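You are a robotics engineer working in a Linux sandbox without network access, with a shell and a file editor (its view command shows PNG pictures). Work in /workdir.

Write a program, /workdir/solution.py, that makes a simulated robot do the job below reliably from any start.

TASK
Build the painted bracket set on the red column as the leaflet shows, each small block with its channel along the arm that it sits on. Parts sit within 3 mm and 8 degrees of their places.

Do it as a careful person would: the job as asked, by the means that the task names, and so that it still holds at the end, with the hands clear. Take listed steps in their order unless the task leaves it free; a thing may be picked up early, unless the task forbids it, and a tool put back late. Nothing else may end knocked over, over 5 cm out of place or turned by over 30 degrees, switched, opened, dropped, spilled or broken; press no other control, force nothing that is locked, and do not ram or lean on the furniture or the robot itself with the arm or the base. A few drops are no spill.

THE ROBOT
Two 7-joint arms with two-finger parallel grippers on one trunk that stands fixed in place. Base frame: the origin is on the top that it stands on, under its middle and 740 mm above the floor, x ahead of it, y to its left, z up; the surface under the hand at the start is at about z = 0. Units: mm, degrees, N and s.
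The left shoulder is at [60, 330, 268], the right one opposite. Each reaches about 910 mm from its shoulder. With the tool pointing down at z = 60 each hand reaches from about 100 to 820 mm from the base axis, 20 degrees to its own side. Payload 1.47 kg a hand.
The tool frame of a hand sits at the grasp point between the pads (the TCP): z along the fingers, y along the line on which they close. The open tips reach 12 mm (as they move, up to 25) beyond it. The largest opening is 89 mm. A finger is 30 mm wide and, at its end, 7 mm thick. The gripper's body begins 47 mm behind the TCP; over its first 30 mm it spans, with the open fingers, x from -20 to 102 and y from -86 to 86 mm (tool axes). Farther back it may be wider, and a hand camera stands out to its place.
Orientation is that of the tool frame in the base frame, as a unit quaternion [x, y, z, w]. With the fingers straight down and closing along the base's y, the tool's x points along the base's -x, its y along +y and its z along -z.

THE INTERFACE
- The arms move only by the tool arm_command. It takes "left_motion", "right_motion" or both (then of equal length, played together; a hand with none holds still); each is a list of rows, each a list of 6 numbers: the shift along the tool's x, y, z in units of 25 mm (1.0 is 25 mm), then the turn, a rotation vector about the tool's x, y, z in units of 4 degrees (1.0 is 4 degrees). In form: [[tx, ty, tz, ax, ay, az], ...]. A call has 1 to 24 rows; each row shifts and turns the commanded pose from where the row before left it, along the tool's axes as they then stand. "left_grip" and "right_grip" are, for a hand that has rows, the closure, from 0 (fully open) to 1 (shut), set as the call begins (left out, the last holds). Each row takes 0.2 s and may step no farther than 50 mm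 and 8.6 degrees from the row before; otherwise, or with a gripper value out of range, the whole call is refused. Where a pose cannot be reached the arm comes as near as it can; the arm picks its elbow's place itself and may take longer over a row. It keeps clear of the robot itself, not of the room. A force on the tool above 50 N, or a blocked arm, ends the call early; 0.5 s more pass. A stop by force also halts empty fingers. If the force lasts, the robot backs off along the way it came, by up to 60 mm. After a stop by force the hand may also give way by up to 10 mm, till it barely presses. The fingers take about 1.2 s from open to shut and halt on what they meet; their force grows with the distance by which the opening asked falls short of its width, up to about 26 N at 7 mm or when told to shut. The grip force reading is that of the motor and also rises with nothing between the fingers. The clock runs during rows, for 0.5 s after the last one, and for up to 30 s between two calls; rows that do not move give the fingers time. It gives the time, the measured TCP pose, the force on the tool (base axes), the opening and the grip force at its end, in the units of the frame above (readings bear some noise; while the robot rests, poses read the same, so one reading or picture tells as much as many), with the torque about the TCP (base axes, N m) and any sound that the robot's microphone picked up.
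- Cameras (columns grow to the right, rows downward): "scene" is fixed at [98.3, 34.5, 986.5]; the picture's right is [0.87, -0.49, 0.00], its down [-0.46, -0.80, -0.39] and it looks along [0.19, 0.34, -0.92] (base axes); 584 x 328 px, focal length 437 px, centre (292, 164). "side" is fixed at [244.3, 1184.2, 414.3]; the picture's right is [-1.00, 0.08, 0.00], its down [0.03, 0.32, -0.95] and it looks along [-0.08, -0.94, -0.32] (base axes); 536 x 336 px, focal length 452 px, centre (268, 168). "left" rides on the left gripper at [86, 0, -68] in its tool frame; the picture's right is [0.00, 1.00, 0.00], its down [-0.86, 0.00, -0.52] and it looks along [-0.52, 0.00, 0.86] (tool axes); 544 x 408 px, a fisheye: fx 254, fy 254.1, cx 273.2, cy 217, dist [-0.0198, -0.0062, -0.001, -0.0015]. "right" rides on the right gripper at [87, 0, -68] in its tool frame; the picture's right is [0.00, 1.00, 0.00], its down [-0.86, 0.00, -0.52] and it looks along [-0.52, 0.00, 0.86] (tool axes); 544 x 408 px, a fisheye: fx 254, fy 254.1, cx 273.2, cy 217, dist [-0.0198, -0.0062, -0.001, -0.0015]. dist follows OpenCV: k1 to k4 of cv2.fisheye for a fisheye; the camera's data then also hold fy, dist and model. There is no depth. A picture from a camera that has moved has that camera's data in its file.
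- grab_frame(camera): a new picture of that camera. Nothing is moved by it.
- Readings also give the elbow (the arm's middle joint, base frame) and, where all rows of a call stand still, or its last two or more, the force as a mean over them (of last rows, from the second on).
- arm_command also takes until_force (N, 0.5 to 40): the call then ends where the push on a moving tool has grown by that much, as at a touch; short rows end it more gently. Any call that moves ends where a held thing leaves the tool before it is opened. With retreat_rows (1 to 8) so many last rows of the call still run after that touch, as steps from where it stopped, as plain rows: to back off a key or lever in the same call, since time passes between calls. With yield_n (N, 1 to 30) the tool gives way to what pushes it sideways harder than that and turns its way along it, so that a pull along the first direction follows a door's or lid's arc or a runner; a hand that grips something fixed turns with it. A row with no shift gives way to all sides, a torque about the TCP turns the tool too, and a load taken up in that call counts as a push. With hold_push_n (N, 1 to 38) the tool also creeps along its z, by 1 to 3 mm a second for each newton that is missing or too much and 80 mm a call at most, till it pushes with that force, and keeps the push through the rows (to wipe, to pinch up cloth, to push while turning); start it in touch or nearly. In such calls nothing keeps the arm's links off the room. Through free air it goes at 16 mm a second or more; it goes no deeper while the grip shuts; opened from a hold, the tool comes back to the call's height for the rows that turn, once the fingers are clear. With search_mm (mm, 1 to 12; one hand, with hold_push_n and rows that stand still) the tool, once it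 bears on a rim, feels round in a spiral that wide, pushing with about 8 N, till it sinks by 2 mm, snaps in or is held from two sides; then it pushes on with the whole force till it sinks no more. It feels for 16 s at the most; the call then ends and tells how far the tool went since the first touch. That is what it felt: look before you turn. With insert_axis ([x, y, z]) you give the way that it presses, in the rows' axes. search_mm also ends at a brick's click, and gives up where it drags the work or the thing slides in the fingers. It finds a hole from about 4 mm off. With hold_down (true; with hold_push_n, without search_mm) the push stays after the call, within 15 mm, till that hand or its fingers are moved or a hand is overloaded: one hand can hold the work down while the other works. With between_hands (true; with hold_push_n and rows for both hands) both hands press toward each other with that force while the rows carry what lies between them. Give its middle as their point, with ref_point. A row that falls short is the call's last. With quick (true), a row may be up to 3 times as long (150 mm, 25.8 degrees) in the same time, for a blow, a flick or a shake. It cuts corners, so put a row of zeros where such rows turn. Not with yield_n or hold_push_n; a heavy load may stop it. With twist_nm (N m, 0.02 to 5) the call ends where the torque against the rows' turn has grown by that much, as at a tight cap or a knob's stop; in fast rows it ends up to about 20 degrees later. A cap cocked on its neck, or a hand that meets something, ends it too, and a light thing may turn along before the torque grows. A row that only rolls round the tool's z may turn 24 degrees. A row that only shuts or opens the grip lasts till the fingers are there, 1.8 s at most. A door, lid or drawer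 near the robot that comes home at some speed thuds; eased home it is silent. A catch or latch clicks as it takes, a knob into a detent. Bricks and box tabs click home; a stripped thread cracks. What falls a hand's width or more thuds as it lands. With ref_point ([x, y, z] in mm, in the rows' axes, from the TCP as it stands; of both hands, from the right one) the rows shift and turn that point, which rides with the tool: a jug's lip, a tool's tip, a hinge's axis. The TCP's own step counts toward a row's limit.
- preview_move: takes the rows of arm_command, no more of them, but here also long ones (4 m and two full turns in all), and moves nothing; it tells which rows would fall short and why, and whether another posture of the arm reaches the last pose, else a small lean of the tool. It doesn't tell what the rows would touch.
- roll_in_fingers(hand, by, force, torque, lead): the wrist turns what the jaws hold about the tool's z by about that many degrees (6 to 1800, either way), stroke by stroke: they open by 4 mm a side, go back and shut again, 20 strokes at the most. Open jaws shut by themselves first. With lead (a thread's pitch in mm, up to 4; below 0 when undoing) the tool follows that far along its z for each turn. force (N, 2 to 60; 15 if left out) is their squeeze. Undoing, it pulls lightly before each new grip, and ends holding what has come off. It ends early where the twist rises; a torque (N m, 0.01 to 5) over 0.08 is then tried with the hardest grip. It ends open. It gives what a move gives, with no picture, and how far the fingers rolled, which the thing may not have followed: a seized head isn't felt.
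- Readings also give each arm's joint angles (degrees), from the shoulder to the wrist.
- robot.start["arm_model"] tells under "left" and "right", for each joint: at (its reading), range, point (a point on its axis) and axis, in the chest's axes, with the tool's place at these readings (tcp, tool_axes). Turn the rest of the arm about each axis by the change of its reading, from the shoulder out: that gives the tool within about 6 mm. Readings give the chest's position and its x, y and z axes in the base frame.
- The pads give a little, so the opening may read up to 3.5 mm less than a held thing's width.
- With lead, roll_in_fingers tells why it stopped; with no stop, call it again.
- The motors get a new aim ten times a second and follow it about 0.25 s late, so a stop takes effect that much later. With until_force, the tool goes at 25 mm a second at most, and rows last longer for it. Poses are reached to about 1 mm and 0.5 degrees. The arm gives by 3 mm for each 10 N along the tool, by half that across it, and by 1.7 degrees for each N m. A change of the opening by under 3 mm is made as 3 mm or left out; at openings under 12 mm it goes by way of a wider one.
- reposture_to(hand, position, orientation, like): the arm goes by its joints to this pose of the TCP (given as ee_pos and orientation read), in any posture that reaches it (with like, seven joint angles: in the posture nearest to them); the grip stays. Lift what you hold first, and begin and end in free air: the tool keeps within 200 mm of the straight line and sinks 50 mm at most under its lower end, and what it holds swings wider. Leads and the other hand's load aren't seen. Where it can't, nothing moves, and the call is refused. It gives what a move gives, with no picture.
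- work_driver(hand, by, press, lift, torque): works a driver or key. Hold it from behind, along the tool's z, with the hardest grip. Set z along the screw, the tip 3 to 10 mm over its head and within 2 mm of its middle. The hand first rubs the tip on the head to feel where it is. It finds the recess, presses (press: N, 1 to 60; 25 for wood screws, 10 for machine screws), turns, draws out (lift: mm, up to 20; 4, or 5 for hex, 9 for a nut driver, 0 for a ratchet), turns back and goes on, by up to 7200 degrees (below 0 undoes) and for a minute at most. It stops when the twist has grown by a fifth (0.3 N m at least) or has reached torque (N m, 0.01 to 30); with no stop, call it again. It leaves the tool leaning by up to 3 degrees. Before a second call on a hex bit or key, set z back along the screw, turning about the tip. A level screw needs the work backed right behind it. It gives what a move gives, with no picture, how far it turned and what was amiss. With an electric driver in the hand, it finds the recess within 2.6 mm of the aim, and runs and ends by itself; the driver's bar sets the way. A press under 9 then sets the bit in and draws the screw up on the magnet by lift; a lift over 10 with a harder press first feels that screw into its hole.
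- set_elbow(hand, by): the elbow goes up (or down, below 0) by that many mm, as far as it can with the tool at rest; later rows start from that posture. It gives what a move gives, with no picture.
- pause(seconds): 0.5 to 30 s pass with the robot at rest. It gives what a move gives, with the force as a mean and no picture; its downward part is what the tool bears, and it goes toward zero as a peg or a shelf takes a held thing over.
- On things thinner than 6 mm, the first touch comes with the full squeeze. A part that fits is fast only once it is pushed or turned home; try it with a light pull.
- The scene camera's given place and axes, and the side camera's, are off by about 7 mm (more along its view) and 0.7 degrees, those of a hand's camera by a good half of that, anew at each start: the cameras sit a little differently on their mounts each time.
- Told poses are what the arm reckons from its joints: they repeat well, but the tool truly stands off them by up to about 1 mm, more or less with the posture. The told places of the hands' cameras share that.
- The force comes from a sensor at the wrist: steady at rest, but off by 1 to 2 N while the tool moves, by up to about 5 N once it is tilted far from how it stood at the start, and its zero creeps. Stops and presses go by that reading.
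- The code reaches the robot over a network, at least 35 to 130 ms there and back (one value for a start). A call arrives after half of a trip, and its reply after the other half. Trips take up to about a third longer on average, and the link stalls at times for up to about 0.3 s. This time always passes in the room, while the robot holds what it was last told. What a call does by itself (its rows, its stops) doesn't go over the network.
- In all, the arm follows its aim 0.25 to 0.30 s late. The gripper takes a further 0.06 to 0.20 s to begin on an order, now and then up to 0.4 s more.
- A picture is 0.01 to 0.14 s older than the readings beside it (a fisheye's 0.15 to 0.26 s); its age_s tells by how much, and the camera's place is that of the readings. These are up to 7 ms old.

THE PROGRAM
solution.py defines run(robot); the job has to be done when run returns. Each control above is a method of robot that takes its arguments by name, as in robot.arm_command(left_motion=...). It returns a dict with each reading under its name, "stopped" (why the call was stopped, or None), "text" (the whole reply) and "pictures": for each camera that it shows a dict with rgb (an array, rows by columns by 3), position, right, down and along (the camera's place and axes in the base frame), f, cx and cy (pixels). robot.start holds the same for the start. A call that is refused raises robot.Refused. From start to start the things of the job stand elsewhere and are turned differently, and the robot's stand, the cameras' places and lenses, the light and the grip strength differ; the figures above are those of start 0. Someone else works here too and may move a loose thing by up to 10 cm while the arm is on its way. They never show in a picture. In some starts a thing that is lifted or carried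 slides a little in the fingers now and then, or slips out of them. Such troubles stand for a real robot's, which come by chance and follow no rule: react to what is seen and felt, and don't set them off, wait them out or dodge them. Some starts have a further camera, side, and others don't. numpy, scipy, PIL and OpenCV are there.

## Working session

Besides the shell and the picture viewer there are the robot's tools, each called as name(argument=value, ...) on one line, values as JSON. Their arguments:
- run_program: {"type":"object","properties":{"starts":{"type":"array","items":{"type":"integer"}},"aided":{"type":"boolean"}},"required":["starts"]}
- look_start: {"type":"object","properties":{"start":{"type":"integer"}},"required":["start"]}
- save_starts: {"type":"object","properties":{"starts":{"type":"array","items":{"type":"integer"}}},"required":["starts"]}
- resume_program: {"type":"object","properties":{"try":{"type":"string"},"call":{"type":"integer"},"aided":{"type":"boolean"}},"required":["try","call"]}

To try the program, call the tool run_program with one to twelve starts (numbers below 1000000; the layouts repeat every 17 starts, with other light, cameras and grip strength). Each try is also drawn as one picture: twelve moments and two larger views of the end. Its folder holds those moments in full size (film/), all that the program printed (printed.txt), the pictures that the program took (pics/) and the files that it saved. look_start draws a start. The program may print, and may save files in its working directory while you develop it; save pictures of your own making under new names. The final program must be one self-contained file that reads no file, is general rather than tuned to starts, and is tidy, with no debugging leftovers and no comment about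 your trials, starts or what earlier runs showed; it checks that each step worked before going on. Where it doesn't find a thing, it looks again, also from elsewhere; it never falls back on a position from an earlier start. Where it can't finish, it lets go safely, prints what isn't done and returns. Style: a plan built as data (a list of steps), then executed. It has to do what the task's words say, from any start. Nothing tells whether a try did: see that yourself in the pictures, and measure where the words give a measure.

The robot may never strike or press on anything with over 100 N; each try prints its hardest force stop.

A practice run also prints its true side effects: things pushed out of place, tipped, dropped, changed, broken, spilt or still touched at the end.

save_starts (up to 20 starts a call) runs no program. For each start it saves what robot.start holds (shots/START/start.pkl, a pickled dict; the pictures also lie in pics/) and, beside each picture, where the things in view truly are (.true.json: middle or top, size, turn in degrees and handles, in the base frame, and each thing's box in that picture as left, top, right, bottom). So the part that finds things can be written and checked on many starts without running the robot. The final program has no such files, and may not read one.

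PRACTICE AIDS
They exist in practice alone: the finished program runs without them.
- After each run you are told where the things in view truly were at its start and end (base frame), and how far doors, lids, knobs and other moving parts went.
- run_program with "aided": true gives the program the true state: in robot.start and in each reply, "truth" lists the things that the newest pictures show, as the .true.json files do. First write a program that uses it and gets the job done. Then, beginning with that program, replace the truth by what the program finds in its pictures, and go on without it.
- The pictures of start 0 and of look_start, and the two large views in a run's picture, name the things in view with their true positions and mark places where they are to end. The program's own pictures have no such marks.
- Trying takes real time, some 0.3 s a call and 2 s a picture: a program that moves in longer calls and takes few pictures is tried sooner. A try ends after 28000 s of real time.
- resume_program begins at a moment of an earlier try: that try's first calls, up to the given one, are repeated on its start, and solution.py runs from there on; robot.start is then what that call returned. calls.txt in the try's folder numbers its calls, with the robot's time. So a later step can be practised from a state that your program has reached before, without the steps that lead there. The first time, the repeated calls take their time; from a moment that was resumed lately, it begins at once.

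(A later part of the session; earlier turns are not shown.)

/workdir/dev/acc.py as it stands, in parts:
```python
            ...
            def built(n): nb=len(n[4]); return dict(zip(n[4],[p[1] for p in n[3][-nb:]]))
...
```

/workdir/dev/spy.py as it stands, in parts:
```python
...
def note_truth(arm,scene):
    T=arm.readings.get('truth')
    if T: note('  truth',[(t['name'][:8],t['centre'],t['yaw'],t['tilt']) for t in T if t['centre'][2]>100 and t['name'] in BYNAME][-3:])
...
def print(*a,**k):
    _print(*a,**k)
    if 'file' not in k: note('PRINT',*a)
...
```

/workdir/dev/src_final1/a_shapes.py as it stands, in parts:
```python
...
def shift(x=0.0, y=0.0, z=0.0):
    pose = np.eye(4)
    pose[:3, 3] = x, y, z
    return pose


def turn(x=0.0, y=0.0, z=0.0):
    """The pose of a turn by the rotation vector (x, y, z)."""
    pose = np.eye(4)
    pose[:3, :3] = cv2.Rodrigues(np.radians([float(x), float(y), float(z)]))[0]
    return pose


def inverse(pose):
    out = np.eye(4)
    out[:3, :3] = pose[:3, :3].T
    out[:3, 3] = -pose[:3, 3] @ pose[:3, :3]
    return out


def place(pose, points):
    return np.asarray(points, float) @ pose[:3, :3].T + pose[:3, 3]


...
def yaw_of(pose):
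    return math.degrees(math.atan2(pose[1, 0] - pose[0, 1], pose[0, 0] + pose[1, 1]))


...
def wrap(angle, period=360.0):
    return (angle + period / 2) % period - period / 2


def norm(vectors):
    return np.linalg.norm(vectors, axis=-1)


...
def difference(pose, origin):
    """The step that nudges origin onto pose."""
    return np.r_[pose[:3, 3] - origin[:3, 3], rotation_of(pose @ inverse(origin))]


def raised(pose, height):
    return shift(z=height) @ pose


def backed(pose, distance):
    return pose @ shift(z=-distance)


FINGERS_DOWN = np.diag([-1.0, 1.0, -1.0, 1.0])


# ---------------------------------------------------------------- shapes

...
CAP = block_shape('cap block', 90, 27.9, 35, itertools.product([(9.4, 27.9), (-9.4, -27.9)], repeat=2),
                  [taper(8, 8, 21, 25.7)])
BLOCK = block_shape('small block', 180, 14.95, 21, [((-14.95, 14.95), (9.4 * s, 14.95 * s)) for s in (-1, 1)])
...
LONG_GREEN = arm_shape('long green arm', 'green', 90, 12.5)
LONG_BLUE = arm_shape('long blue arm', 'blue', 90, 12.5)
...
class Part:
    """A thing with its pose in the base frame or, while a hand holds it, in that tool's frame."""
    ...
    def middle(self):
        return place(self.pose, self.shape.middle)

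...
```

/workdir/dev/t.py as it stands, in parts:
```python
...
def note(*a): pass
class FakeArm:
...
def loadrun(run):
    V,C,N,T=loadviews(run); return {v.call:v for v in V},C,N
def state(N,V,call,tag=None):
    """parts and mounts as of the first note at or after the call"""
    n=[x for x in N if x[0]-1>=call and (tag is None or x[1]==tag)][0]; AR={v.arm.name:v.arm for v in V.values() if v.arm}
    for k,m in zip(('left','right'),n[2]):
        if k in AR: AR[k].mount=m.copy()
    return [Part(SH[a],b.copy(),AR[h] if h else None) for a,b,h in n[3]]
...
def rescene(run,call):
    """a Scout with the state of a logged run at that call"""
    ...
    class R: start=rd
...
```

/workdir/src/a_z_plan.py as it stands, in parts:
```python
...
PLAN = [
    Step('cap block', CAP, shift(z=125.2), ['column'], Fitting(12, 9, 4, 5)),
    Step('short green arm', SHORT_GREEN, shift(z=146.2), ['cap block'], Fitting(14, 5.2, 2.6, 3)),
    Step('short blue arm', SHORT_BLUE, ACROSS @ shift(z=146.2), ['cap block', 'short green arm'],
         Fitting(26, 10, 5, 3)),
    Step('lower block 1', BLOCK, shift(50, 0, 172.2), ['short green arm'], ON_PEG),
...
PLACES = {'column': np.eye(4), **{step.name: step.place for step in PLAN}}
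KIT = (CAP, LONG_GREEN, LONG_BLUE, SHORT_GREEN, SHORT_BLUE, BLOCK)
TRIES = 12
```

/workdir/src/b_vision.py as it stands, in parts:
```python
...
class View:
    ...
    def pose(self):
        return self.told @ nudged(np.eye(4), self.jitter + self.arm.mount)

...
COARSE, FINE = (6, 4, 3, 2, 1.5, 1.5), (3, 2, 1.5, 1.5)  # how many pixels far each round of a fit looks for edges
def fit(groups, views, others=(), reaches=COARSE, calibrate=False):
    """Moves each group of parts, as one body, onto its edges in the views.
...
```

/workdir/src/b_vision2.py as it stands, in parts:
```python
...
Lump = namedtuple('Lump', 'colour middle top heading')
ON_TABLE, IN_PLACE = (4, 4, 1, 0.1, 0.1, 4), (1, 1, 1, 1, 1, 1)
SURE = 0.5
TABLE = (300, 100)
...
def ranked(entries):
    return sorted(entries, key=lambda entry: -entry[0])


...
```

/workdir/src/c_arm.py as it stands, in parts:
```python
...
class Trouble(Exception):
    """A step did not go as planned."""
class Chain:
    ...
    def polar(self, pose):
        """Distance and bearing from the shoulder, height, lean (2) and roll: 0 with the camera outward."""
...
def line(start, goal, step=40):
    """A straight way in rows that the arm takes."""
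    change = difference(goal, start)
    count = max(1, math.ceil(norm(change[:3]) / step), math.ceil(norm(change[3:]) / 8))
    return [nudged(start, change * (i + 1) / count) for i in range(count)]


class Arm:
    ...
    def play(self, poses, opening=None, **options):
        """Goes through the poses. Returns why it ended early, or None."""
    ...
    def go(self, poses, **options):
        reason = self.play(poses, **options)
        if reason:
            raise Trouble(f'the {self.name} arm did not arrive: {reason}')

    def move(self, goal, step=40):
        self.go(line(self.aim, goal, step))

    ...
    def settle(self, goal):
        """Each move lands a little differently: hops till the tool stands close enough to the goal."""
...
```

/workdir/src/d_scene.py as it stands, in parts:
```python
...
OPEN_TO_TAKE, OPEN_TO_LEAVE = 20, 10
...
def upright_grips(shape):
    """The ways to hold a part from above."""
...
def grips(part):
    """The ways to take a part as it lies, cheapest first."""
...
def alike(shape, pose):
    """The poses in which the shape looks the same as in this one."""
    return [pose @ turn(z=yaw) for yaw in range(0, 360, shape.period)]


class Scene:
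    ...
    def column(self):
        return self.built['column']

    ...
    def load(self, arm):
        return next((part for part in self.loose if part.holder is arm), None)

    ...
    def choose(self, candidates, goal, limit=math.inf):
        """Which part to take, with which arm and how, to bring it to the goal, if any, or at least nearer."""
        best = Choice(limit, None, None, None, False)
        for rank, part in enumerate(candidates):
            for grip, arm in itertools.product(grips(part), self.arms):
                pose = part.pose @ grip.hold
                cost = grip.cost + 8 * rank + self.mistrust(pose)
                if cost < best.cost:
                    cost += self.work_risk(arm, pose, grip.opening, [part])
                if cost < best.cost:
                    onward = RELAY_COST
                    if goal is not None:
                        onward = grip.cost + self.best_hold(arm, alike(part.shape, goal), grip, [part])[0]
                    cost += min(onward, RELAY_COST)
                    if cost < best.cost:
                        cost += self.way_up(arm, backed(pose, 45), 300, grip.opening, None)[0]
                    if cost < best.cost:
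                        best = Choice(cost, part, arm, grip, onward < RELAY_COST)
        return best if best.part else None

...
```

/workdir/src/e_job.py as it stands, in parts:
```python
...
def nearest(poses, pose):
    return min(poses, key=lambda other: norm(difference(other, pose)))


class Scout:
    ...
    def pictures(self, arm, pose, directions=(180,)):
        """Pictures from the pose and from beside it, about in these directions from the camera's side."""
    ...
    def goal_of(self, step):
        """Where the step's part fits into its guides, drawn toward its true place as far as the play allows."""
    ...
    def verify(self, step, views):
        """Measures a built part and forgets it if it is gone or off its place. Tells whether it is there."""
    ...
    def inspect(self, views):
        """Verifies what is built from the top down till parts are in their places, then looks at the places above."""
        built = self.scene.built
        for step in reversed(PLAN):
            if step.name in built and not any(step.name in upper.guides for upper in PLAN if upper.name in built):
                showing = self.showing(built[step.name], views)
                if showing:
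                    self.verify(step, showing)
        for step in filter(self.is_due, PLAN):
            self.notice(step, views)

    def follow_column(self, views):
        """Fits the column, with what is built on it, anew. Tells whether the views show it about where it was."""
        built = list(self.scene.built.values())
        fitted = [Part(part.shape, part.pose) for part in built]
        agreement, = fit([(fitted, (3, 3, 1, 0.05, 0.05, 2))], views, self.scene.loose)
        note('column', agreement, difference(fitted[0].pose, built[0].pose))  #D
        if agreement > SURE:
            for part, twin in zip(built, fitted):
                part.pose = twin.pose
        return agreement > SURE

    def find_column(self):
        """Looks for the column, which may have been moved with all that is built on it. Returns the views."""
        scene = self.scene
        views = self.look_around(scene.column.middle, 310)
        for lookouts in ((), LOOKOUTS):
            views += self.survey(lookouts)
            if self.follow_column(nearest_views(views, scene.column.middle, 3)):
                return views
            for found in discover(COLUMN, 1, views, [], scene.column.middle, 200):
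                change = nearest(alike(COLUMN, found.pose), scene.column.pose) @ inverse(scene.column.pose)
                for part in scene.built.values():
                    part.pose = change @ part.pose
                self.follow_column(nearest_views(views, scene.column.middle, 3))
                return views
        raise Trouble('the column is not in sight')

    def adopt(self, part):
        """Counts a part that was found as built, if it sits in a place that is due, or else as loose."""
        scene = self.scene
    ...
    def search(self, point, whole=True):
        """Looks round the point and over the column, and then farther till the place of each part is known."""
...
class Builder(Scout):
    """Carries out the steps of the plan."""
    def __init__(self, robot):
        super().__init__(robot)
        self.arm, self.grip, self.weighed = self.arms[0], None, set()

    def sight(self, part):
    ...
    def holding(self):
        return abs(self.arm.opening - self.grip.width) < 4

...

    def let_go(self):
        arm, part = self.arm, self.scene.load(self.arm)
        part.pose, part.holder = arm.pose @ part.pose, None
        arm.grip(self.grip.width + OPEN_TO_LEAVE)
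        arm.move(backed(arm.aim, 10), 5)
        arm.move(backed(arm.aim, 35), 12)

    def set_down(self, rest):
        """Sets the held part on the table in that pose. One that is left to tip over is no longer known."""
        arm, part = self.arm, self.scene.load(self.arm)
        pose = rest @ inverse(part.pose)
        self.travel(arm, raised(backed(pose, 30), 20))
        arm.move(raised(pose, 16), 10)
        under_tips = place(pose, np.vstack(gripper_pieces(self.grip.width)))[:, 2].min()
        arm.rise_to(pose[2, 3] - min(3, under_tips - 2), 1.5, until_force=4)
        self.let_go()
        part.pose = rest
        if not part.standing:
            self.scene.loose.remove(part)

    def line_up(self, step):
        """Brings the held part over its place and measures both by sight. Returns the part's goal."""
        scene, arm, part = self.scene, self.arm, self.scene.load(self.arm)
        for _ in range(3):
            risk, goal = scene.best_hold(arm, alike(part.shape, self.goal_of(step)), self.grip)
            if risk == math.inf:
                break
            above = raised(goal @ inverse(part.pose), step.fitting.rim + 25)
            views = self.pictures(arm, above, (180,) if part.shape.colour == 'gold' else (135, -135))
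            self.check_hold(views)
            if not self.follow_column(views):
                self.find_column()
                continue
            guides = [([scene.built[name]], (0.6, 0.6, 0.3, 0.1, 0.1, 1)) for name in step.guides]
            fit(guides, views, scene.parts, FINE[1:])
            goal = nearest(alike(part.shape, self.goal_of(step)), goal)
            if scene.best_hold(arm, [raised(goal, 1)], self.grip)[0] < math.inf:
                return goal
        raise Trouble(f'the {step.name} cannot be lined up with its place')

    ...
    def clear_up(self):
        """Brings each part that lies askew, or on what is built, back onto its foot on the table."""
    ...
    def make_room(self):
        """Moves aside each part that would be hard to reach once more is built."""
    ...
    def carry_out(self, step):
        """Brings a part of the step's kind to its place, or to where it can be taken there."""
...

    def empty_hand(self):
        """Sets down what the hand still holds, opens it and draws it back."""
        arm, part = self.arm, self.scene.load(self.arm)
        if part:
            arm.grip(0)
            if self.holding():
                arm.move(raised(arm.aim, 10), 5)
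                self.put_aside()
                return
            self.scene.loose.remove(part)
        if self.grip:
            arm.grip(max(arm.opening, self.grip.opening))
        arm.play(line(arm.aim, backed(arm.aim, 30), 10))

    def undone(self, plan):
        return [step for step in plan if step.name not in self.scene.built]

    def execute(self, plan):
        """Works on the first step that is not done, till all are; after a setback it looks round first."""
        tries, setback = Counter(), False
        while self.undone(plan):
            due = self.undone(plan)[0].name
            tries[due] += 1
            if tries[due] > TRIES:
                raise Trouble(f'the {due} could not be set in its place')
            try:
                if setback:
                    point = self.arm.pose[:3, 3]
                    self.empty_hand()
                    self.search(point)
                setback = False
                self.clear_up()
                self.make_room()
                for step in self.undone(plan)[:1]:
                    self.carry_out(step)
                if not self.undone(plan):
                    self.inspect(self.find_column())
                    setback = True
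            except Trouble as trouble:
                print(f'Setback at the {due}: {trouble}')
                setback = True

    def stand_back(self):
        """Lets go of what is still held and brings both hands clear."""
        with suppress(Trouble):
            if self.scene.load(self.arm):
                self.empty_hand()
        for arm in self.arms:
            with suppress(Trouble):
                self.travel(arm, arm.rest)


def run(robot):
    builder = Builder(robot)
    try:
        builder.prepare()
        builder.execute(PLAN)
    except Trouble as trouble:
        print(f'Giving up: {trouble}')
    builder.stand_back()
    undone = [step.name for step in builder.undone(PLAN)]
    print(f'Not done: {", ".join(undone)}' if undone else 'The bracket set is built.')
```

View /workdir/v/a.png

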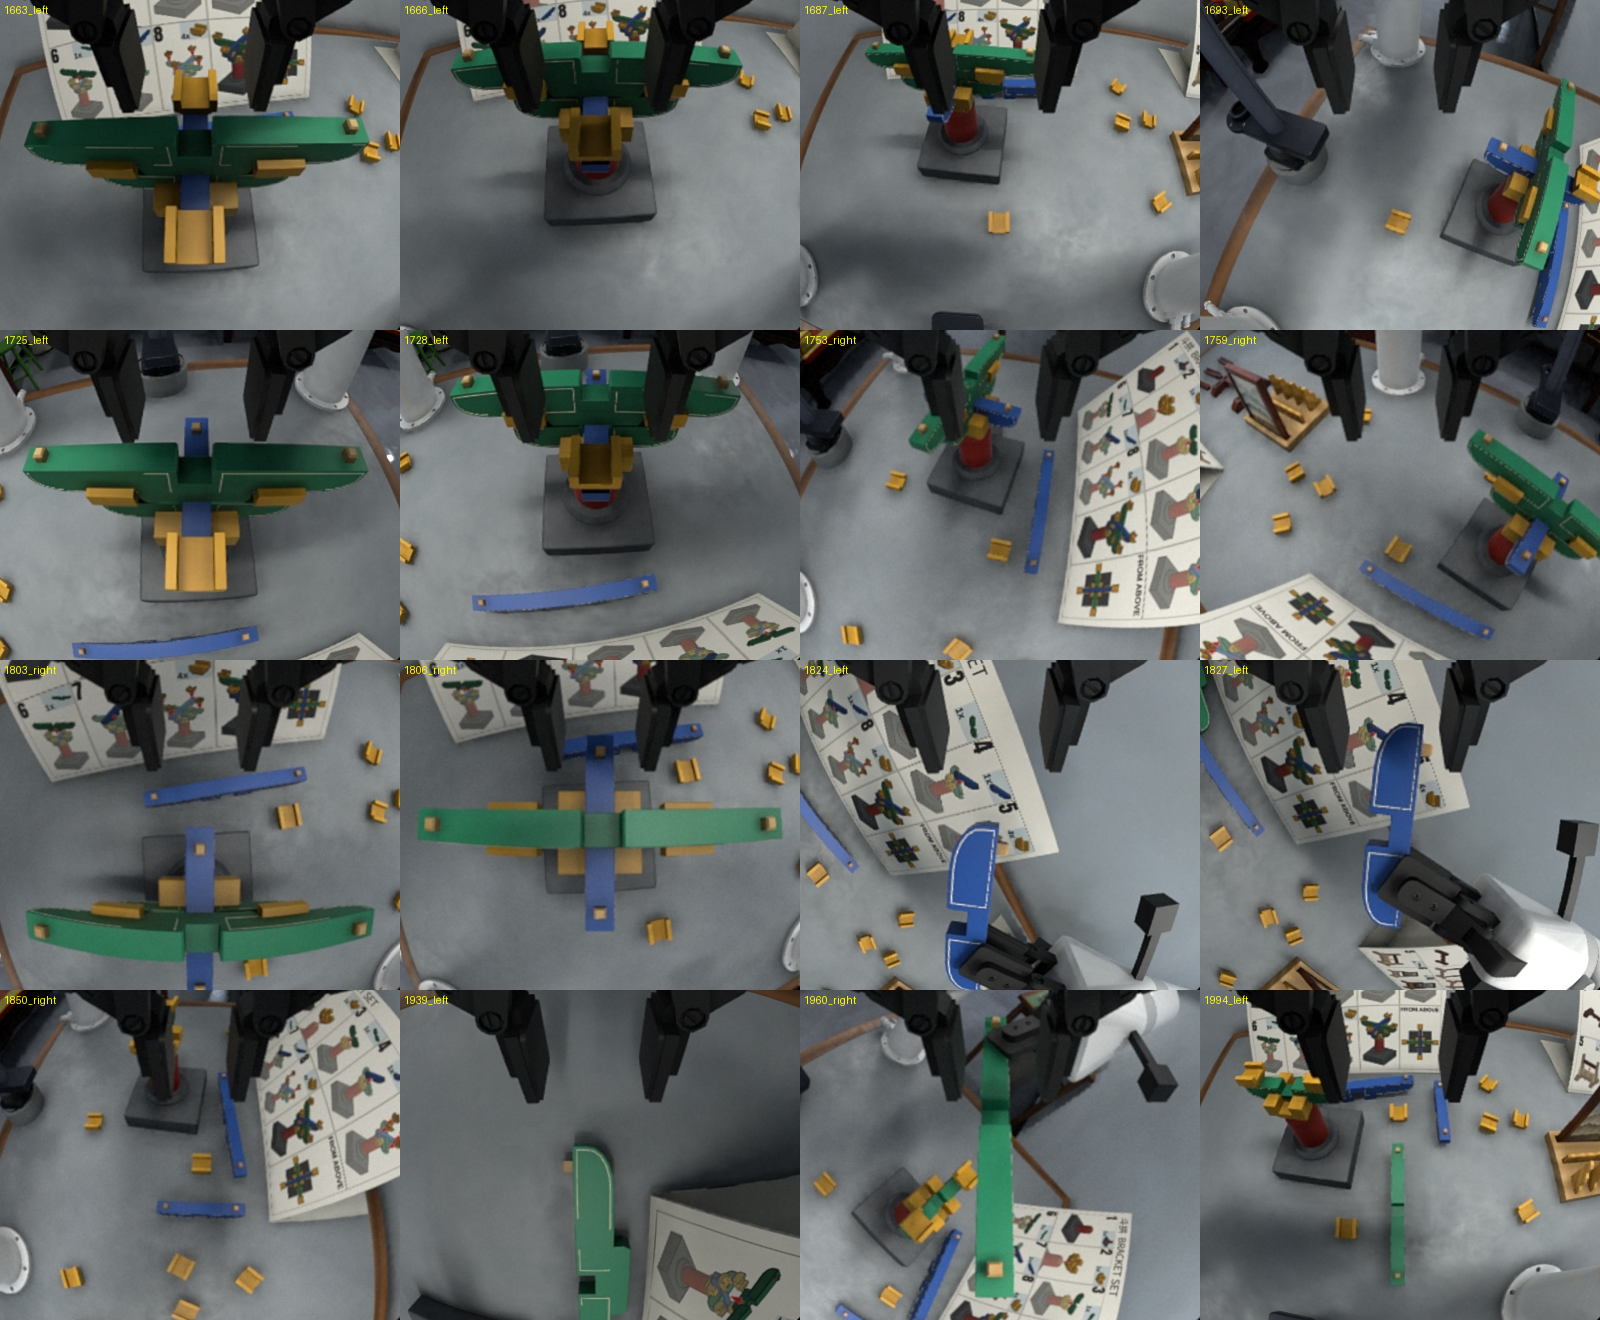

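```bash
cd /workdir && cat > dev/twist.py <<'E'
import sys,time; exec(open('/workdir/dev/t.py').read())
def follow(built,loose,views,reach2):
    column,*upper=fitted=[Part(p.shape,p.pose) for p in built]
    a,=fit([(fitted,(3,3,1,.05,.05,2))],views,loose)
    b=fit([([column],(.3,.3,.3,.02,.02,2)),(upper,(.3,.3,.3,.02,.02,2))],views,loose,reach2)
    return a,b,wrap(yaw_of(upper[0].pose)-yaw_of(column.pose),90),yaw_of(column.pose)
for run in sys.argv[1:]:
    V,C,N=loadrun(run); calls=sorted(V); R=[]
    for n in N:
        if n[1] not in ('column','after') or len(n[4])<2: continue
        c=n[0]-1; last=[k for k in calls if k<=c][-3:]; last=[k for k in last if c-k<9]
        if not last or (R and R[-1]==c): continue
        R.append(c); P=state(N,V,c,n[1]); k=len(n[4]); built,loose=P[-k:],P[:-k]; views=[V[k] for k in last]
        t=time.time(); a,b,t0,y0=follow(built,loose,views,COARSE); t=time.time()-t; o=[]
        for tw in (-3.2,-1.5,1.5,3.2):
            ch=built[0].pose@turn(z=tw)@inverse(built[0].pose)
            a2,b2,t1,y1=follow([built[0]]+[Part(p.shape,ch@p.pose) for p in built[1:]],loose,views,COARSE); o.append(f'{t1-t0:+.2f}/{y1-y0:+.2f} ({a2:.2f} {b2[1]:.2f})')
        print(run[-3:],c,n[1][:3],k-1,len(views),f'{a:.2f} {b[0]:.2f} {b[1]:.2f} tw {t0:+.2f} col {y0:.2f} |',' '.join(o),f'{t:.1f}s',flush=True)
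E
(OMP_NUM_THREADS=1 python dev/twist.py 030_start200 > /tmp/tw1.txt 2>&1 &) ; OMP_NUM_THREADS=1 python dev/twist.py 025_start101 > /tmp/tw2.txt 2>&1; sleep 10; cat /tmp/tw1.txt /tmp/tw2.txt
```

```text
200 281 aft 1 2 0.90 0.82 0.91 tw +0.38 col 83.69 | +0.00/+0.01 (0.76 0.92) +0.01/+0.00 (0.81 0.92) +0.01/-0.00 (0.79 0.92) +0.02/-0.01 (0.76 0.92) 0.3s
200 317 col 1 3 0.90 0.87 0.89 tw +0.30 col 83.71 | -0.03/+0.02 (0.76 0.89) -0.02/+0.02 (0.84 0.90) +0.03/-0.02 (0.82 0.90) +0.03/-0.02 (0.74 0.89) 0.4s
200 340 aft 2 2 0.81 0.85 0.80 tw +0.21 col 83.77 | -0.02/+0.02 (0.69 0.80) -0.01/+0.01 (0.75 0.80) +0.01/-0.01 (0.70 0.80) +0.01/-0.01 (0.70 0.80) 0.3s
200 375 col 2 3 0.93 0.99 0.92 tw +0.22 col 83.77 | -0.03/+0.03 (0.81 0.91) -0.03/+0.02 (0.85 0.90) -0.00/+0.01 (0.85 0.91) +0.01/+0.00 (0.83 0.91) 0.4s
200 403 aft 3 2 0.94 0.99 0.92 tw +0.03 col 83.72 | -0.02/+0.02 (0.82 0.91) -0.00/+0.00 (0.85 0.91) +0.01/-0.01 (0.86 0.92) +0.02/-0.02 (0.83 0.92) 0.4s
200 435 col 3 2 0.84 0.77 0.87 tw +0.03 col 83.69 | -0.02/+0.04 (0.74 0.87) +0.00/+0.02 (0.78 0.86) +0.03/-0.01 (0.77 0.86) +0.05/-0.03 (0.72 0.86) 0.4s
200 458 aft 4 2 0.85 0.78 0.87 tw -0.15 col 83.72 | -0.03/+0.03 (0.79 0.86) -0.03/+0.02 (0.81 0.87) +0.03/-0.02 (0.80 0.86) +0.04/-0.04 (0.76 0.86) 0.5s
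200 490 col 4 2 0.83 0.93 0.86 tw -0.22 col 83.78 | -0.05/+0.05 (0.73 0.87) -0.02/+0.03 (0.81 0.86) +0.01/-0.00 (0.78 0.86) +0.02/-0.01 (0.71 0.86) 0.4s
200 514 aft 5 2 0.79 0.91 0.77 tw -0.13 col 83.72 | -0.02/+0.02 (0.69 0.77) -0.01/+0.01 (0.75 0.77) +0.02/-0.02 (0.73 0.77) +0.02/-0.03 (0.69 0.77) 0.6s
200 540 col 5 2 0.85 0.93 0.83 tw +0.04 col 83.81 | -0.03/+0.03 (0.74 0.84) -0.01/+0.01 (0.82 0.84) +0.04/-0.04 (0.83 0.84) +0.07/-0.07 (0.79 0.84) 0.5s
200 561 aft 6 2 0.84 0.90 0.84 tw +0.01 col 83.82 | -0.06/+0.07 (0.82 0.85) +0.01/+0.00 (0.83 0.85) +0.11/-0.10 (0.84 0.85) +1.58/-1.58 (0.82 0.85) 0.6s
200 587 col 6 2 0.74 0.81 0.71 tw -0.17 col 83.62 | -0.02/+0.03 (0.66 0.71) -0.02/+0.02 (0.69 0.71) +0.04/-0.00 (0.68 0.71) +0.08/-0.04 (0.62 0.71) 0.6s
200 609 aft 7 2 0.73 0.84 0.73 tw -0.34 col 83.61 | -0.04/+0.04 (0.67 0.74) -0.00/+0.01 (0.70 0.74) +0.03/-0.01 (0.68 0.74) +0.02/-0.01 (0.60 0.74) 0.7s
200 639 col 7 3 0.72 0.90 0.71 tw -0.17 col 83.75 | -0.21/+0.19 (0.68 0.71) -0.10/+0.10 (0.71 0.71) +0.07/-0.07 (0.71 0.71) +0.21/-0.20 (0.71 0.71) 0.8s
200 662 aft 8 2 0.83 0.93 0.84 tw -0.04 col 83.76 | -0.04/+0.04 (0.32 0.83) -0.03/+0.03 (0.82 0.84) +0.02/-0.02 (0.82 0.84) +0.04/-0.05 (0.81 0.84) 0.7s
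200 698 col 8 3 0.84 0.71 0.86 tw -0.75 col 84.38 | -0.19/+0.21 (0.81 0.86) -0.08/+0.08 (0.84 0.87) +0.12/-0.11 (0.82 0.86) +0.45/-0.44 (0.81 0.86) 1.1s
200 723 aft 9 2 0.83 0.83 0.82 tw +0.13 col 83.68 | -3.18/+0.04 (0.34 0.30) -0.10/+0.11 (0.80 0.83) +0.05/-0.04 (0.81 0.83) +0.04/+0.02 (0.33 0.83) 0.8s
200 755 col 9 2 0.91 0.93 0.90 tw +0.16 col 83.59 | -3.81/-0.04 (0.46 0.31) -0.09/+0.09 (0.82 0.90) +0.00/+0.00 (0.84 0.90) +1.77/-0.06 (0.44 0.32) 0.7s
200 780 aft 10 2 0.85 0.94 0.80 tw -0.25 col 84.03 | -3.36/-0.05 (0.40 0.28) -0.04/+0.04 (0.80 0.81) +0.02/-0.02 (0.78 0.81) +2.36/-0.09 (0.43 0.39) 0.8s
200 811 col 10 2 0.79 0.74 0.80 tw -0.07 col 83.84 | +0.21/-0.22 (0.48 0.79) -0.07/+0.07 (0.77 0.79) +0.07/-0.07 (0.78 0.80) +0.11/-0.10 (0.64 0.80) 0.9s
200 833 aft 11 2 0.73 0.74 0.74 tw +0.15 col 83.46 | -0.08/-0.15 (0.37 0.69) -0.11/+0.11 (0.73 0.74) +0.15/-0.14 (0.74 0.74) +0.39/+0.02 (0.39 0.65) 1.0s
200 865 col 11 2 0.80 0.68 0.83 tw +0.19 col 83.46 | -0.17/+0.16 (0.73 0.83) -0.05/+0.05 (0.78 0.83) +0.06/-0.05 (0.79 0.83) +0.34/-0.30 (0.45 0.84) 0.9s
200 887 aft 12 2 0.82 0.72 0.84 tw +0.24 col 83.64 | -0.98/-0.27 (0.43 0.44) -0.08/+0.10 (0.80 0.84) +0.05/-0.04 (0.80 0.85) +0.09/-0.08 (0.77 0.84) 1.0s
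200 918 col 12 2 0.73 0.60 0.78 tw +0.62 col 83.30 | -0.38/+0.40 (0.44 0.78) -0.07/+0.10 (0.72 0.78) +0.16/-0.14 (0.75 0.78) +0.45/-0.40 (0.74 0.79) 1.0s
200 941 aft 13 2 0.66 0.59 0.71 tw +0.54 col 83.63 | -0.92/+0.62 (0.42 0.68) -0.16/+0.06 (0.66 0.69) +0.18/-0.12 (0.70 0.71) +0.39/-0.32 (0.61 0.71) 1.1s
200 965 col 13 2 0.73 0.94 0.72 tw +0.42 col 83.82 | -3.14/-0.03 (0.37 0.36) -0.15/+0.02 (0.71 0.72) +0.07/-0.05 (0.73 0.71) +0.32/-0.08 (0.39 0.58) 1.1s
101 198 aft 1 2 0.90 0.86 0.91 tw +0.36 col 90.06 | -0.01/+0.01 (0.80 0.91) -0.00/+0.00 (0.80 0.91) +0.02/-0.00 (0.82 0.91) +0.02/-0.01 (0.80 0.91) 0.3s
101 225 col 1 3 0.97 0.96 0.96 tw +0.39 col 90.01 | -0.02/+0.02 (0.83 0.96) -0.01/+0.01 (0.88 0.96) +0.01/-0.01 (0.89 0.96) +0.01/-0.01 (0.85 0.96) 0.4s
101 246 aft 2 2 0.95 0.93 0.94 tw +0.30 col 90.03 | -0.02/+0.02 (0.88 0.94) -0.01/+0.01 (0.87 0.94) +0.00/-0.00 (0.86 0.94) +0.01/-0.01 (0.86 0.94) 0.4s
101 273 col 2 3 0.97 0.99 0.96 tw +0.41 col 90.07 | -0.02/+0.01 (0.87 0.96) -0.01/+0.01 (0.88 0.96) +0.01/-0.01 (0.89 0.96) +0.02/-0.02 (0.90 0.96) 0.4s
101 298 aft 3 2 0.93 0.98 0.91 tw +0.03 col 90.02 | -0.02/+0.02 (0.85 0.91) -0.01/+0.02 (0.87 0.92) -0.00/+0.00 (0.85 0.91) +0.01/-0.00 (0.84 0.92) 0.4s
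101 322 col 3 2 0.89 0.88 0.88 tw +0.01 col 90.05 | -0.05/+0.05 (0.82 0.88) -0.04/+0.05 (0.84 0.89) +0.26/-0.26 (0.85 0.89) +1.23/-1.23 (0.82 0.89) 0.4s
101 343 aft 4 2 0.86 0.85 0.90 tw -1.35 col 90.04 | -0.04/+0.04 (0.86 0.90) -0.02/+0.01 (0.88 0.90) +0.01/-0.01 (0.84 0.90) +0.01/+0.02 (0.60 0.90) 0.5s
101 367 col 4 2 0.79 0.98 0.80 tw -1.20 col 90.09 | -0.02/+0.02 (0.77 0.81) -0.02/+0.02 (0.83 0.81) +0.00/+0.00 (0.76 0.80) +0.43/+0.02 (0.30 0.70) 0.4s
101 397 aft 5 2 0.69 0.98 0.70 tw -1.61 col 90.03 | -0.06/+0.01 (0.70 0.70) -0.03/+0.00 (0.74 0.70) +0.02/-0.01 (0.70 0.70) +0.05/-0.02 (0.66 0.70) 0.4s
101 421 col 5 2 0.82 0.90 0.83 tw -1.51 col 89.87 | -0.04/+0.04 (0.81 0.84) -0.00/-0.01 (0.85 0.83) +0.01/-0.01 (0.80 0.84) +0.08/-0.05 (0.37 0.84) 0.5s
101 441 aft 6 2 0.81 0.93 0.85 tw -1.51 col 89.92 | -0.04/+0.05 (0.81 0.85) +0.01/-0.04 (0.86 0.84) +0.00/-0.00 (0.80 0.85) +0.13/-0.12 (0.46 0.85) 0.5s
101 465 col 6 2 0.88 0.91 0.87 tw -0.94 col 89.86 | -0.15/+0.15 (0.84 0.87) -0.11/+0.11 (0.91 0.88) -0.00/+0.00 (0.84 0.87) +0.03/-0.02 (0.79 0.87) 0.4s
101 486 aft 7 2 0.87 0.96 0.90 tw -1.04 col 89.98 | -0.04/+0.04 (0.84 0.90) -0.04/+0.04 (0.90 0.90) +0.01/-0.01 (0.86 0.90) +0.02/-0.02 (0.83 0.90) 0.6s
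101 513 col 7 3 0.85 0.96 0.91 tw -1.22 col 90.09 | -0.03/+0.02 (0.82 0.90) -0.02/+0.01 (0.91 0.90) +0.00/-0.01 (0.83 0.90) +0.04/-0.02 (0.78 0.91) 0.9s
101 539 aft 8 2 0.84 0.82 0.89 tw -1.30 col 90.02 | -0.05/+0.05 (0.84 0.89) -0.02/+0.02 (0.88 0.88) +0.01/-0.01 (0.84 0.89) +0.03/-0.03 (0.32 0.89) 0.7s
101 566 col 8 3 0.88 0.93 0.90 tw -1.07 col 90.07 | -0.04/+0.03 (0.86 0.89) -0.02/+0.02 (0.90 0.89) +0.01/-0.01 (0.84 0.90) +0.04/-0.04 (0.81 0.90) 1.1s
101 591 aft 9 2 0.84 0.85 0.84 tw -0.84 col 89.95 | -0.02/+0.01 (0.40 0.84) -0.03/+0.04 (0.86 0.85) +0.01/-0.01 (0.81 0.85) +0.06/+0.02 (0.30 0.81) 0.8s
101 615 col 9 2 0.86 0.77 0.88 tw -0.96 col 89.87 | -0.16/+0.16 (0.87 0.88) -0.10/+0.11 (0.87 0.88) +0.06/-0.06 (0.86 0.88) -0.01/+0.02 (0.64 0.88) 0.9s
101 638 aft 10 2 0.81 0.73 0.82 tw -1.07 col 90.03 | -0.37/+0.07 (0.57 0.74) -0.07/+0.02 (0.75 0.80) -0.01/+0.02 (0.80 0.82) +1.97/-0.23 (0.37 0.41) 0.9s
101 662 col 10 2 0.80 0.00 0.80 tw +0.22 col 88.53 | -3.25/+0.00 (0.26 0.25) -1.50/+1.50 (0.80 0.80) +1.50/-1.50 (0.81 0.82) +3.27/+0.39 (0.26 0.26) 0.4s
101 685 aft 11 2 0.70 0.95 0.71 tw -1.31 col 89.92 | -3.62/+0.23 (0.30 0.32) -0.09/+0.08 (0.71 0.69) +0.03/-0.02 (0.69 0.70) +3.06/+0.17 (0.29 0.31) 0.5s
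101 709 col 11 2 0.79 0.82 0.80 tw -1.29 col 90.16 | -0.09/+0.07 (0.50 0.80) -0.03/+0.02 (0.81 0.80) +0.02/-0.03 (0.79 0.80) -0.01/-0.01 (0.56 0.80) 1.0s
101 730 aft 12 2 0.82 0.86 0.83 tw -1.07 col 90.29 | -3.41/-0.08 (0.42 0.40) -0.04/+0.04 (0.83 0.83) +0.07/-0.07 (0.82 0.83) -0.02/+0.08 (0.39 0.79) 1.0s
101 754 col 12 2 0.82 0.69 0.84 tw -0.95 col 90.10 | -2.68/-0.06 (0.40 0.37) -0.02/+0.02 (0.83 0.85) +0.04/-0.02 (0.80 0.85) +0.02/-0.04 (0.44 0.84) 1.0s
101 773 aft 13 2 0.73 0.71 0.74 tw -1.02 col 90.03 | -0.18/+0.17 (0.42 0.69) -0.20/+0.19 (0.72 0.72) +0.45/-0.45 (0.73 0.73) +3.50/-1.05 (0.36 0.35) 1.0s
101 811 col 12 2 0.75 0.93 0.73 tw -1.11 col 90.10 | -3.04/-0.20 (0.37 0.35) -0.02/+0.02 (0.76 0.73) +0.00/-0.00 (0.74 0.73) +3.56/-0.07 (0.33 0.31) 1.0s
101 853 col 12 2 0.87 0.72 0.89 tw -0.96 col 89.88 | +0.02/-0.00 (0.42 0.88) -0.03/+0.04 (0.87 0.89) +0.02/-0.02 (0.84 0.89) -0.09/+0.11 (0.42 0.88) 1.0s
101 875 aft 13 2 0.80 0.79 0.82 tw -1.35 col 89.99 | +0.11/-0.12 (0.41 0.81) -0.03/+0.03 (0.82 0.81) +0.03/-0.02 (0.80 0.82) +3.42/-0.01 (0.41 0.42) 1.1s
101 890 col 13 2 0.88 0.94 0.89 tw -1.33 col 89.93 | -3.37/-0.06 (0.40 0.38) -0.03/+0.03 (0.89 0.89) +0.04/-0.04 (0.87 0.89) +3.45/-0.05 (0.39 0.36) 1.0s
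```

```bash
cd /workdir && cp -r src dev/src_final2 && python - <<'E'
import re
def sub(f,a,b):
    s=open(f).read(); assert s.count(a)==1,(f,a,s.count(a)); open(f,'w').write(s.replace(a,b))
sub('src/a_shapes.py','''def backed(pose, distance):
    return pose @ shift(z=-distance)
''','''def backed(pose, distance):
    return pose @ shift(z=-distance)


def about(pose, angle):
    """The turn by that angle about the pose's own z axis, in its parent's axes."""
    return pose @ turn(z=angle) @ inverse(pose)
''')
sub('src/a_z_plan.py','''KIT = (CAP,''','''# For each step, the steps whose parts lie on its part: those that it guides, and those right over it.
LOADS = {step.name: {upper.name for upper in PLAN[i + 1:]
                     if step.name in upper.guides or np.allclose(upper.place[:2, 3], step.place[:2, 3])}
         for i, step in enumerate(PLAN)}
# The cap has play on the column's tenon: in the end the long arms are turned into line with the column.
SQUARING, SQUARE_WITHIN = [step for step in PLAN if step.shape in (LONG_GREEN, LONG_BLUE)], 0.6
KIT = (CAP,''')
sub('src/b_vision2.py','''ON_TABLE, IN_PLACE = (4, 4, 1, 0.1, 0.1, 4), (1, 1, 1, 1, 1, 1)
''','''ON_TABLE, IN_PLACE, ON_AXIS = (4, 4, 1, 0.1, 0.1, 4), (1, 1, 1, 1, 1, 1), (0.1, 0.1, 0.1, 0.02, 0.02, 2)
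''')
sub('src/d_scene.py','''            for grip, arm in itertools.product(grips(part), self.arms):
''','''            ways = upright_grips(part.shape) if part in self.built.values() else grips(part)
            for grip, arm in itertools.product(ways, self.arms):
''')
f='src/e_job.py'
sub(f,'''            if step.name in built and not any(step.name in upper.guides for upper in PLAN if upper.name in built):
''','''            if step.name in built and LOADS[step.name].isdisjoint(built):
''')
s=open(f).read(); a=s.index('    def follow_column(self'); b=s.index('    def find_column(self')
s=s[:a]+'''    def follow_column(self, views):
        """Fits the column anew, and the set that can turn on it. Tells whether both are about where they were."""
        scene, rated = self.scene, []
        for twist in (0, -2, 2, -4, 4):
            fitted = [Part(part.shape, about(scene.column.pose, twist) @ part.pose) for part in scene.built.values()]
            rated.append((fit([(fitted, (3, 3, 1, 0.05, 0.05, 2))], views, scene.loose)[0], fitted))
            if rated[-1][0] > 0.65:
                break
        agreement, (column, *upper) = ranked(rated)[0]
        if agreement > SURE:
            column.pose[:3, :3] = scene.column.pose[:3, :3]
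            second = fit([(group, ON_AXIS) for group in ([column], upper) if group], views, scene.loose)  #D
            fit([(group, ON_AXIS) for group in ([column], upper) if group], views, scene.loose)  #F
            note('column', agreement, len(rated), second, difference(column.pose, scene.column.pose), 'yaw', yaw_of(column.pose), 'twist', upper and wrap(yaw_of(upper[0].pose) - yaw_of(column.pose), 90))  #D
            for part, twin in zip(scene.built.values(), [column, *upper]):
                part.pose = twin.pose
        else: note('column lost', agreement)  #D
        return agreement > SURE

    def refine(self, names, views):
        """Measures these built parts one by one, within their play."""
        groups = [([self.scene.built[name]], (0.6, 0.6, 0.3, 0.1, 0.1, 1)) for name in names]
        fit(groups, views, self.scene.parts, FINE[1:])

    def twist_of(self, step):
        """By how much a built part stands turned against its place on the column."""
        return wrap(yaw_of(self.scene.built[step.name].pose) - yaw_of(self.scene.column.pose @ step.place), 180)

'''+s[b:]
s=s.replace('''            second = fit([(group, ON_AXIS) for group in ([column], upper) if group], views, scene.loose)  #D
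            fit([(group, ON_AXIS) for group in ([column], upper) if group], views, scene.loose)  #F
            note('column', agreement, len(rated), second,''','''            fit([(group, ON_AXIS) for group in ([column], upper) if group], views, scene.loose)
            note('column', agreement, len(rated),''')
open(f,'w').write(s)
sub(f,'''            guides = [([scene.built[name]], (0.6, 0.6, 0.3, 0.1, 0.1, 1)) for name in step.guides]
            fit(guides, views, scene.parts, FINE[1:])
''','''            self.refine(step.guides, views)
''')
sub(f,'''        self.let_go()
        scene.loose.remove(part)
        part.pose = nearest(alike(part.shape, part.pose), self.goal_of(step))
        scene.built[step.name] = part
        if not self.verify(step, self.pictures(arm, arm.aim)):
''','''        self.let_go()
        views = self.pictures(arm, arm.aim)
        self.follow_column(views)
        scene.loose.remove(part)
        part.pose = nearest(alike(part.shape, part.pose), self.goal_of(step))
        scene.built[step.name] = part
        if not self.verify(step, views):
''')
sub(f,'''    def let_go(self):
        arm, part = self.arm, self.scene.load(self.arm)
        part.pose, part.holder = arm.pose @ part.pose, None
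        arm.grip(self.grip.width + OPEN_TO_LEAVE)
''','''    def let_go(self):
        arm, part = self.arm, self.scene.load(self.arm)
        if part:
            part.pose, part.holder = arm.pose @ part.pose, None
        arm.grip(self.grip.width + OPEN_TO_LEAVE)
''')
sub(f,'''        self.arm, self.grip, self.weighed = self.arms[0], None, set()
''','''        self.arm, self.grip, self.weighed, self.finished = self.arms[0], None, set(), False
''')
sub(f,'''    def empty_hand(self):
''','''    def turn_back(self, step):
        """Pinches a built arm and turns it, with all that it rests on, into line with the column."""
        scene, part, square = self.scene, self.scene.built[step.name], self.scene.column.pose @ step.place
        choice = scene.choose([part], None)
        if not choice:
            raise Trouble(f'the {step.name} is not within reach')
        arm, grip = self.arm, self.grip = choice.arm, choice.grip
        note('===== turn', step.name, arm.name, round(choice.cost, 1), self.twist_of(step), arm.chain.polar(part.pose @ grip.hold), grip.hold[:3, 3])  #D
        arm.grip(grip.opening)
        views = self.pictures(arm, backed(part.pose @ grip.hold, 45))
        if not self.follow_column(views):
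            raise Trouble('the column is no longer in its place')
        self.refine([step.name], views)
        pose = part.pose @ grip.hold
        arm.move(backed(pose, 40), 10)
        arm.go(line(arm.aim, pose, 4), until_force=6)
        arm.settle(pose)
        before = np.array(arm.readings[arm.name + '_force'])  #D
        arm.grip(0)
        note('pinched', arm.opening, difference(arm.pose, pose), np.array(arm.readings[arm.name + '_force']) - before)  #D
        if self.holding():
            change = about(part.pose, wrap(yaw_of(square) - yaw_of(arm.pose @ inverse(grip.hold)), 180))
            arm.play([raised(arm.aim, -0.6), *[raised(change @ arm.aim, -0.6)] * 3], until_force=6)
            note('turned', yaw_of(change), difference(arm.pose, change @ pose), wrap(yaw_of(square) - yaw_of(arm.pose @ inverse(grip.hold)), 180), np.array(arm.readings[arm.name + '_force']) - before)  #D
            for other in list(scene.built.values())[1:]:
                other.pose = change @ other.pose
        self.let_go()

    def finish(self):
        """Checks the whole set from above, and turns back the long arm that is most out of line, if one is."""
        views = self.find_column()
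        self.inspect(views)
        if self.undone(PLAN):
            raise Trouble(f'the {self.undone(PLAN)[0].name} has left its place')
        self.refine([step.name for step in SQUARING], views)
        step = max(SQUARING, key=lambda step: abs(self.twist_of(step)))
        note('finish', [self.twist_of(step) for step in PLAN if step.shape is not BLOCK], [norm((part.pose - self.scene.column.pose @ PLACES[name])[:2, 3]) for name, part in self.scene.built.items()])  #D
        note_truth(self.arm, self.scene)  #D
        self.finished = abs(self.twist_of(step)) < SQUARE_WITHIN
        if not self.finished:
            self.turn_back(step)

    def empty_hand(self):
''')
s=open(f).read(); a=s.index('    def execute(self'); b=s.index('    def stand_back(self')
s=s[:a]+'''    def remaining(self, plan):
        """The names of all that is still to do."""
        return [step.name for step in self.undone(plan)] + ([] if self.finished else ['squaring'])

    def execute(self, plan):
        """Works on the first step that is not done, till all are; after a setback it looks round first."""
        tries, setback = Counter(), False
        while self.remaining(plan):
            due = self.remaining(plan)[0]
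            tries[due] += 1
            if tries[due] > TRIES:
                raise Trouble(f'too many setbacks at the {due}')
            try:
                if setback:
                    point = self.arm.pose[:3, 3]
                    self.empty_hand()
                    self.search(point)
                setback = False
                self.clear_up()
                self.make_room()
                if self.undone(plan):
                    self.carry_out(self.undone(plan)[0])
                else:
                    self.finish()
            except Trouble as trouble:
                print(f'Setback at the {due}: {trouble}')
                setback = True

'''+s[b:]
open(f,'w').write(s)
sub(f,'''    undone = [step.name for step in builder.undone(PLAN)]
    print(f'Not done: {", ".join(undone)}' if undone else 'The bracket set is built.')''','''    remaining = builder.remaining(PLAN)
    print(f'Not done: {", ".join(remaining)}' if remaining else 'The bracket set is built.')''')
E
cat dev/exp9.py; cat > dev/exp10.py <<'E'

# forced twists: before some steps the top arm is turned to +-2.7 deg and the model is not told
_seat=Builder.seat; _done=set()
def _seat2(s,step):
    _seat(s,step)
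    plan={'lower block 2':('short blue arm',1),'long green arm':('long green arm',-1),'upper block 2':('long blue arm',1)}
    if step.name in plan and step.name not in _done:
        _done.add(step.name); name,sign=plan[step.name]; sign*=1 if int(s.scene.column.middle[0])%2 else -1
        st=[x for x in PLAN if x.name==name][0]
        old={n:p.pose.copy() for n,p in s.scene.built.items()}; t0=s.twist_of(st)
        s.turn_back(st._replace(place=st.place@turn(z=2.6*sign))); note('FORCED TWIST',name,t0,2.6*sign); note_truth(s.arm,s.scene)
        for n,p in s.scene.built.items(): p.pose=old[n]
Builder.seat=_seat2
E
dev/build.sh dev/exp10.py && python - <<'E'
exec(open('/workdir/dev/t.py').read()); print(LOADS)
B,S,V,C,N=rescene('030_start200',965)
for st in SQUARING:
    c=S.choose([S.built[st.name]],None); print(st.name,c.cost,c.arm.name,c.grip.hold[:3,3],c.arm.chain.polar(c.part.pose@c.grip.hold))
E
```

```text
# one forced push of the block nearest to the column, before the lower block 2
_carry=Builder.carry_out; PUSHED=[]
def carry2(self,step):
    if step.name=='lower block 2' and not PUSHED:
        PUSHED.append(1); S=self.scene
        print('forced push', self.push_clear(sorted([p for p in S.loose if p.shape is BLOCK],key=lambda p:norm(p.middle-S.column.middle))[:2]))
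        return
    return _carry(self,step)
Builder.carry_out=carry2
2125 solution.py
{'cap block': {'long green arm', 'short green arm', 'short blue arm', 'long blue arm'}, 'short green arm': {'long green arm', 'short blue arm', 'long blue arm', 'lower block 1', 'lower block 2'}, 'short blue arm': {'lower block 3', 'lower block 4', 'long blue arm', 'long green arm'}, 'lower block 1': {'long green arm'}, 'lower block 2': {'long green arm'}, 'lower block 3': {'long blue arm'}, 'lower block 4': {'long blue arm'}, 'long green arm': {'upper block 1', 'upper block 2', 'long blue arm'}, 'long blue arm': {'upper block 3', 'upper block 4'}, 'upper block 1': set(), 'upper block 2': set(), 'upper block 3': set(), 'upper block 4': set()}
long green arm 7.0 left [-28.   0.  48.] [437.84 -51.85 220.85   0.15  -0.15 -44.2 ]
long blue arm 6.0 left [-28.   0.  48.] [439.26 -46.63 221.26  -0.57  -0.07  40.65]
```

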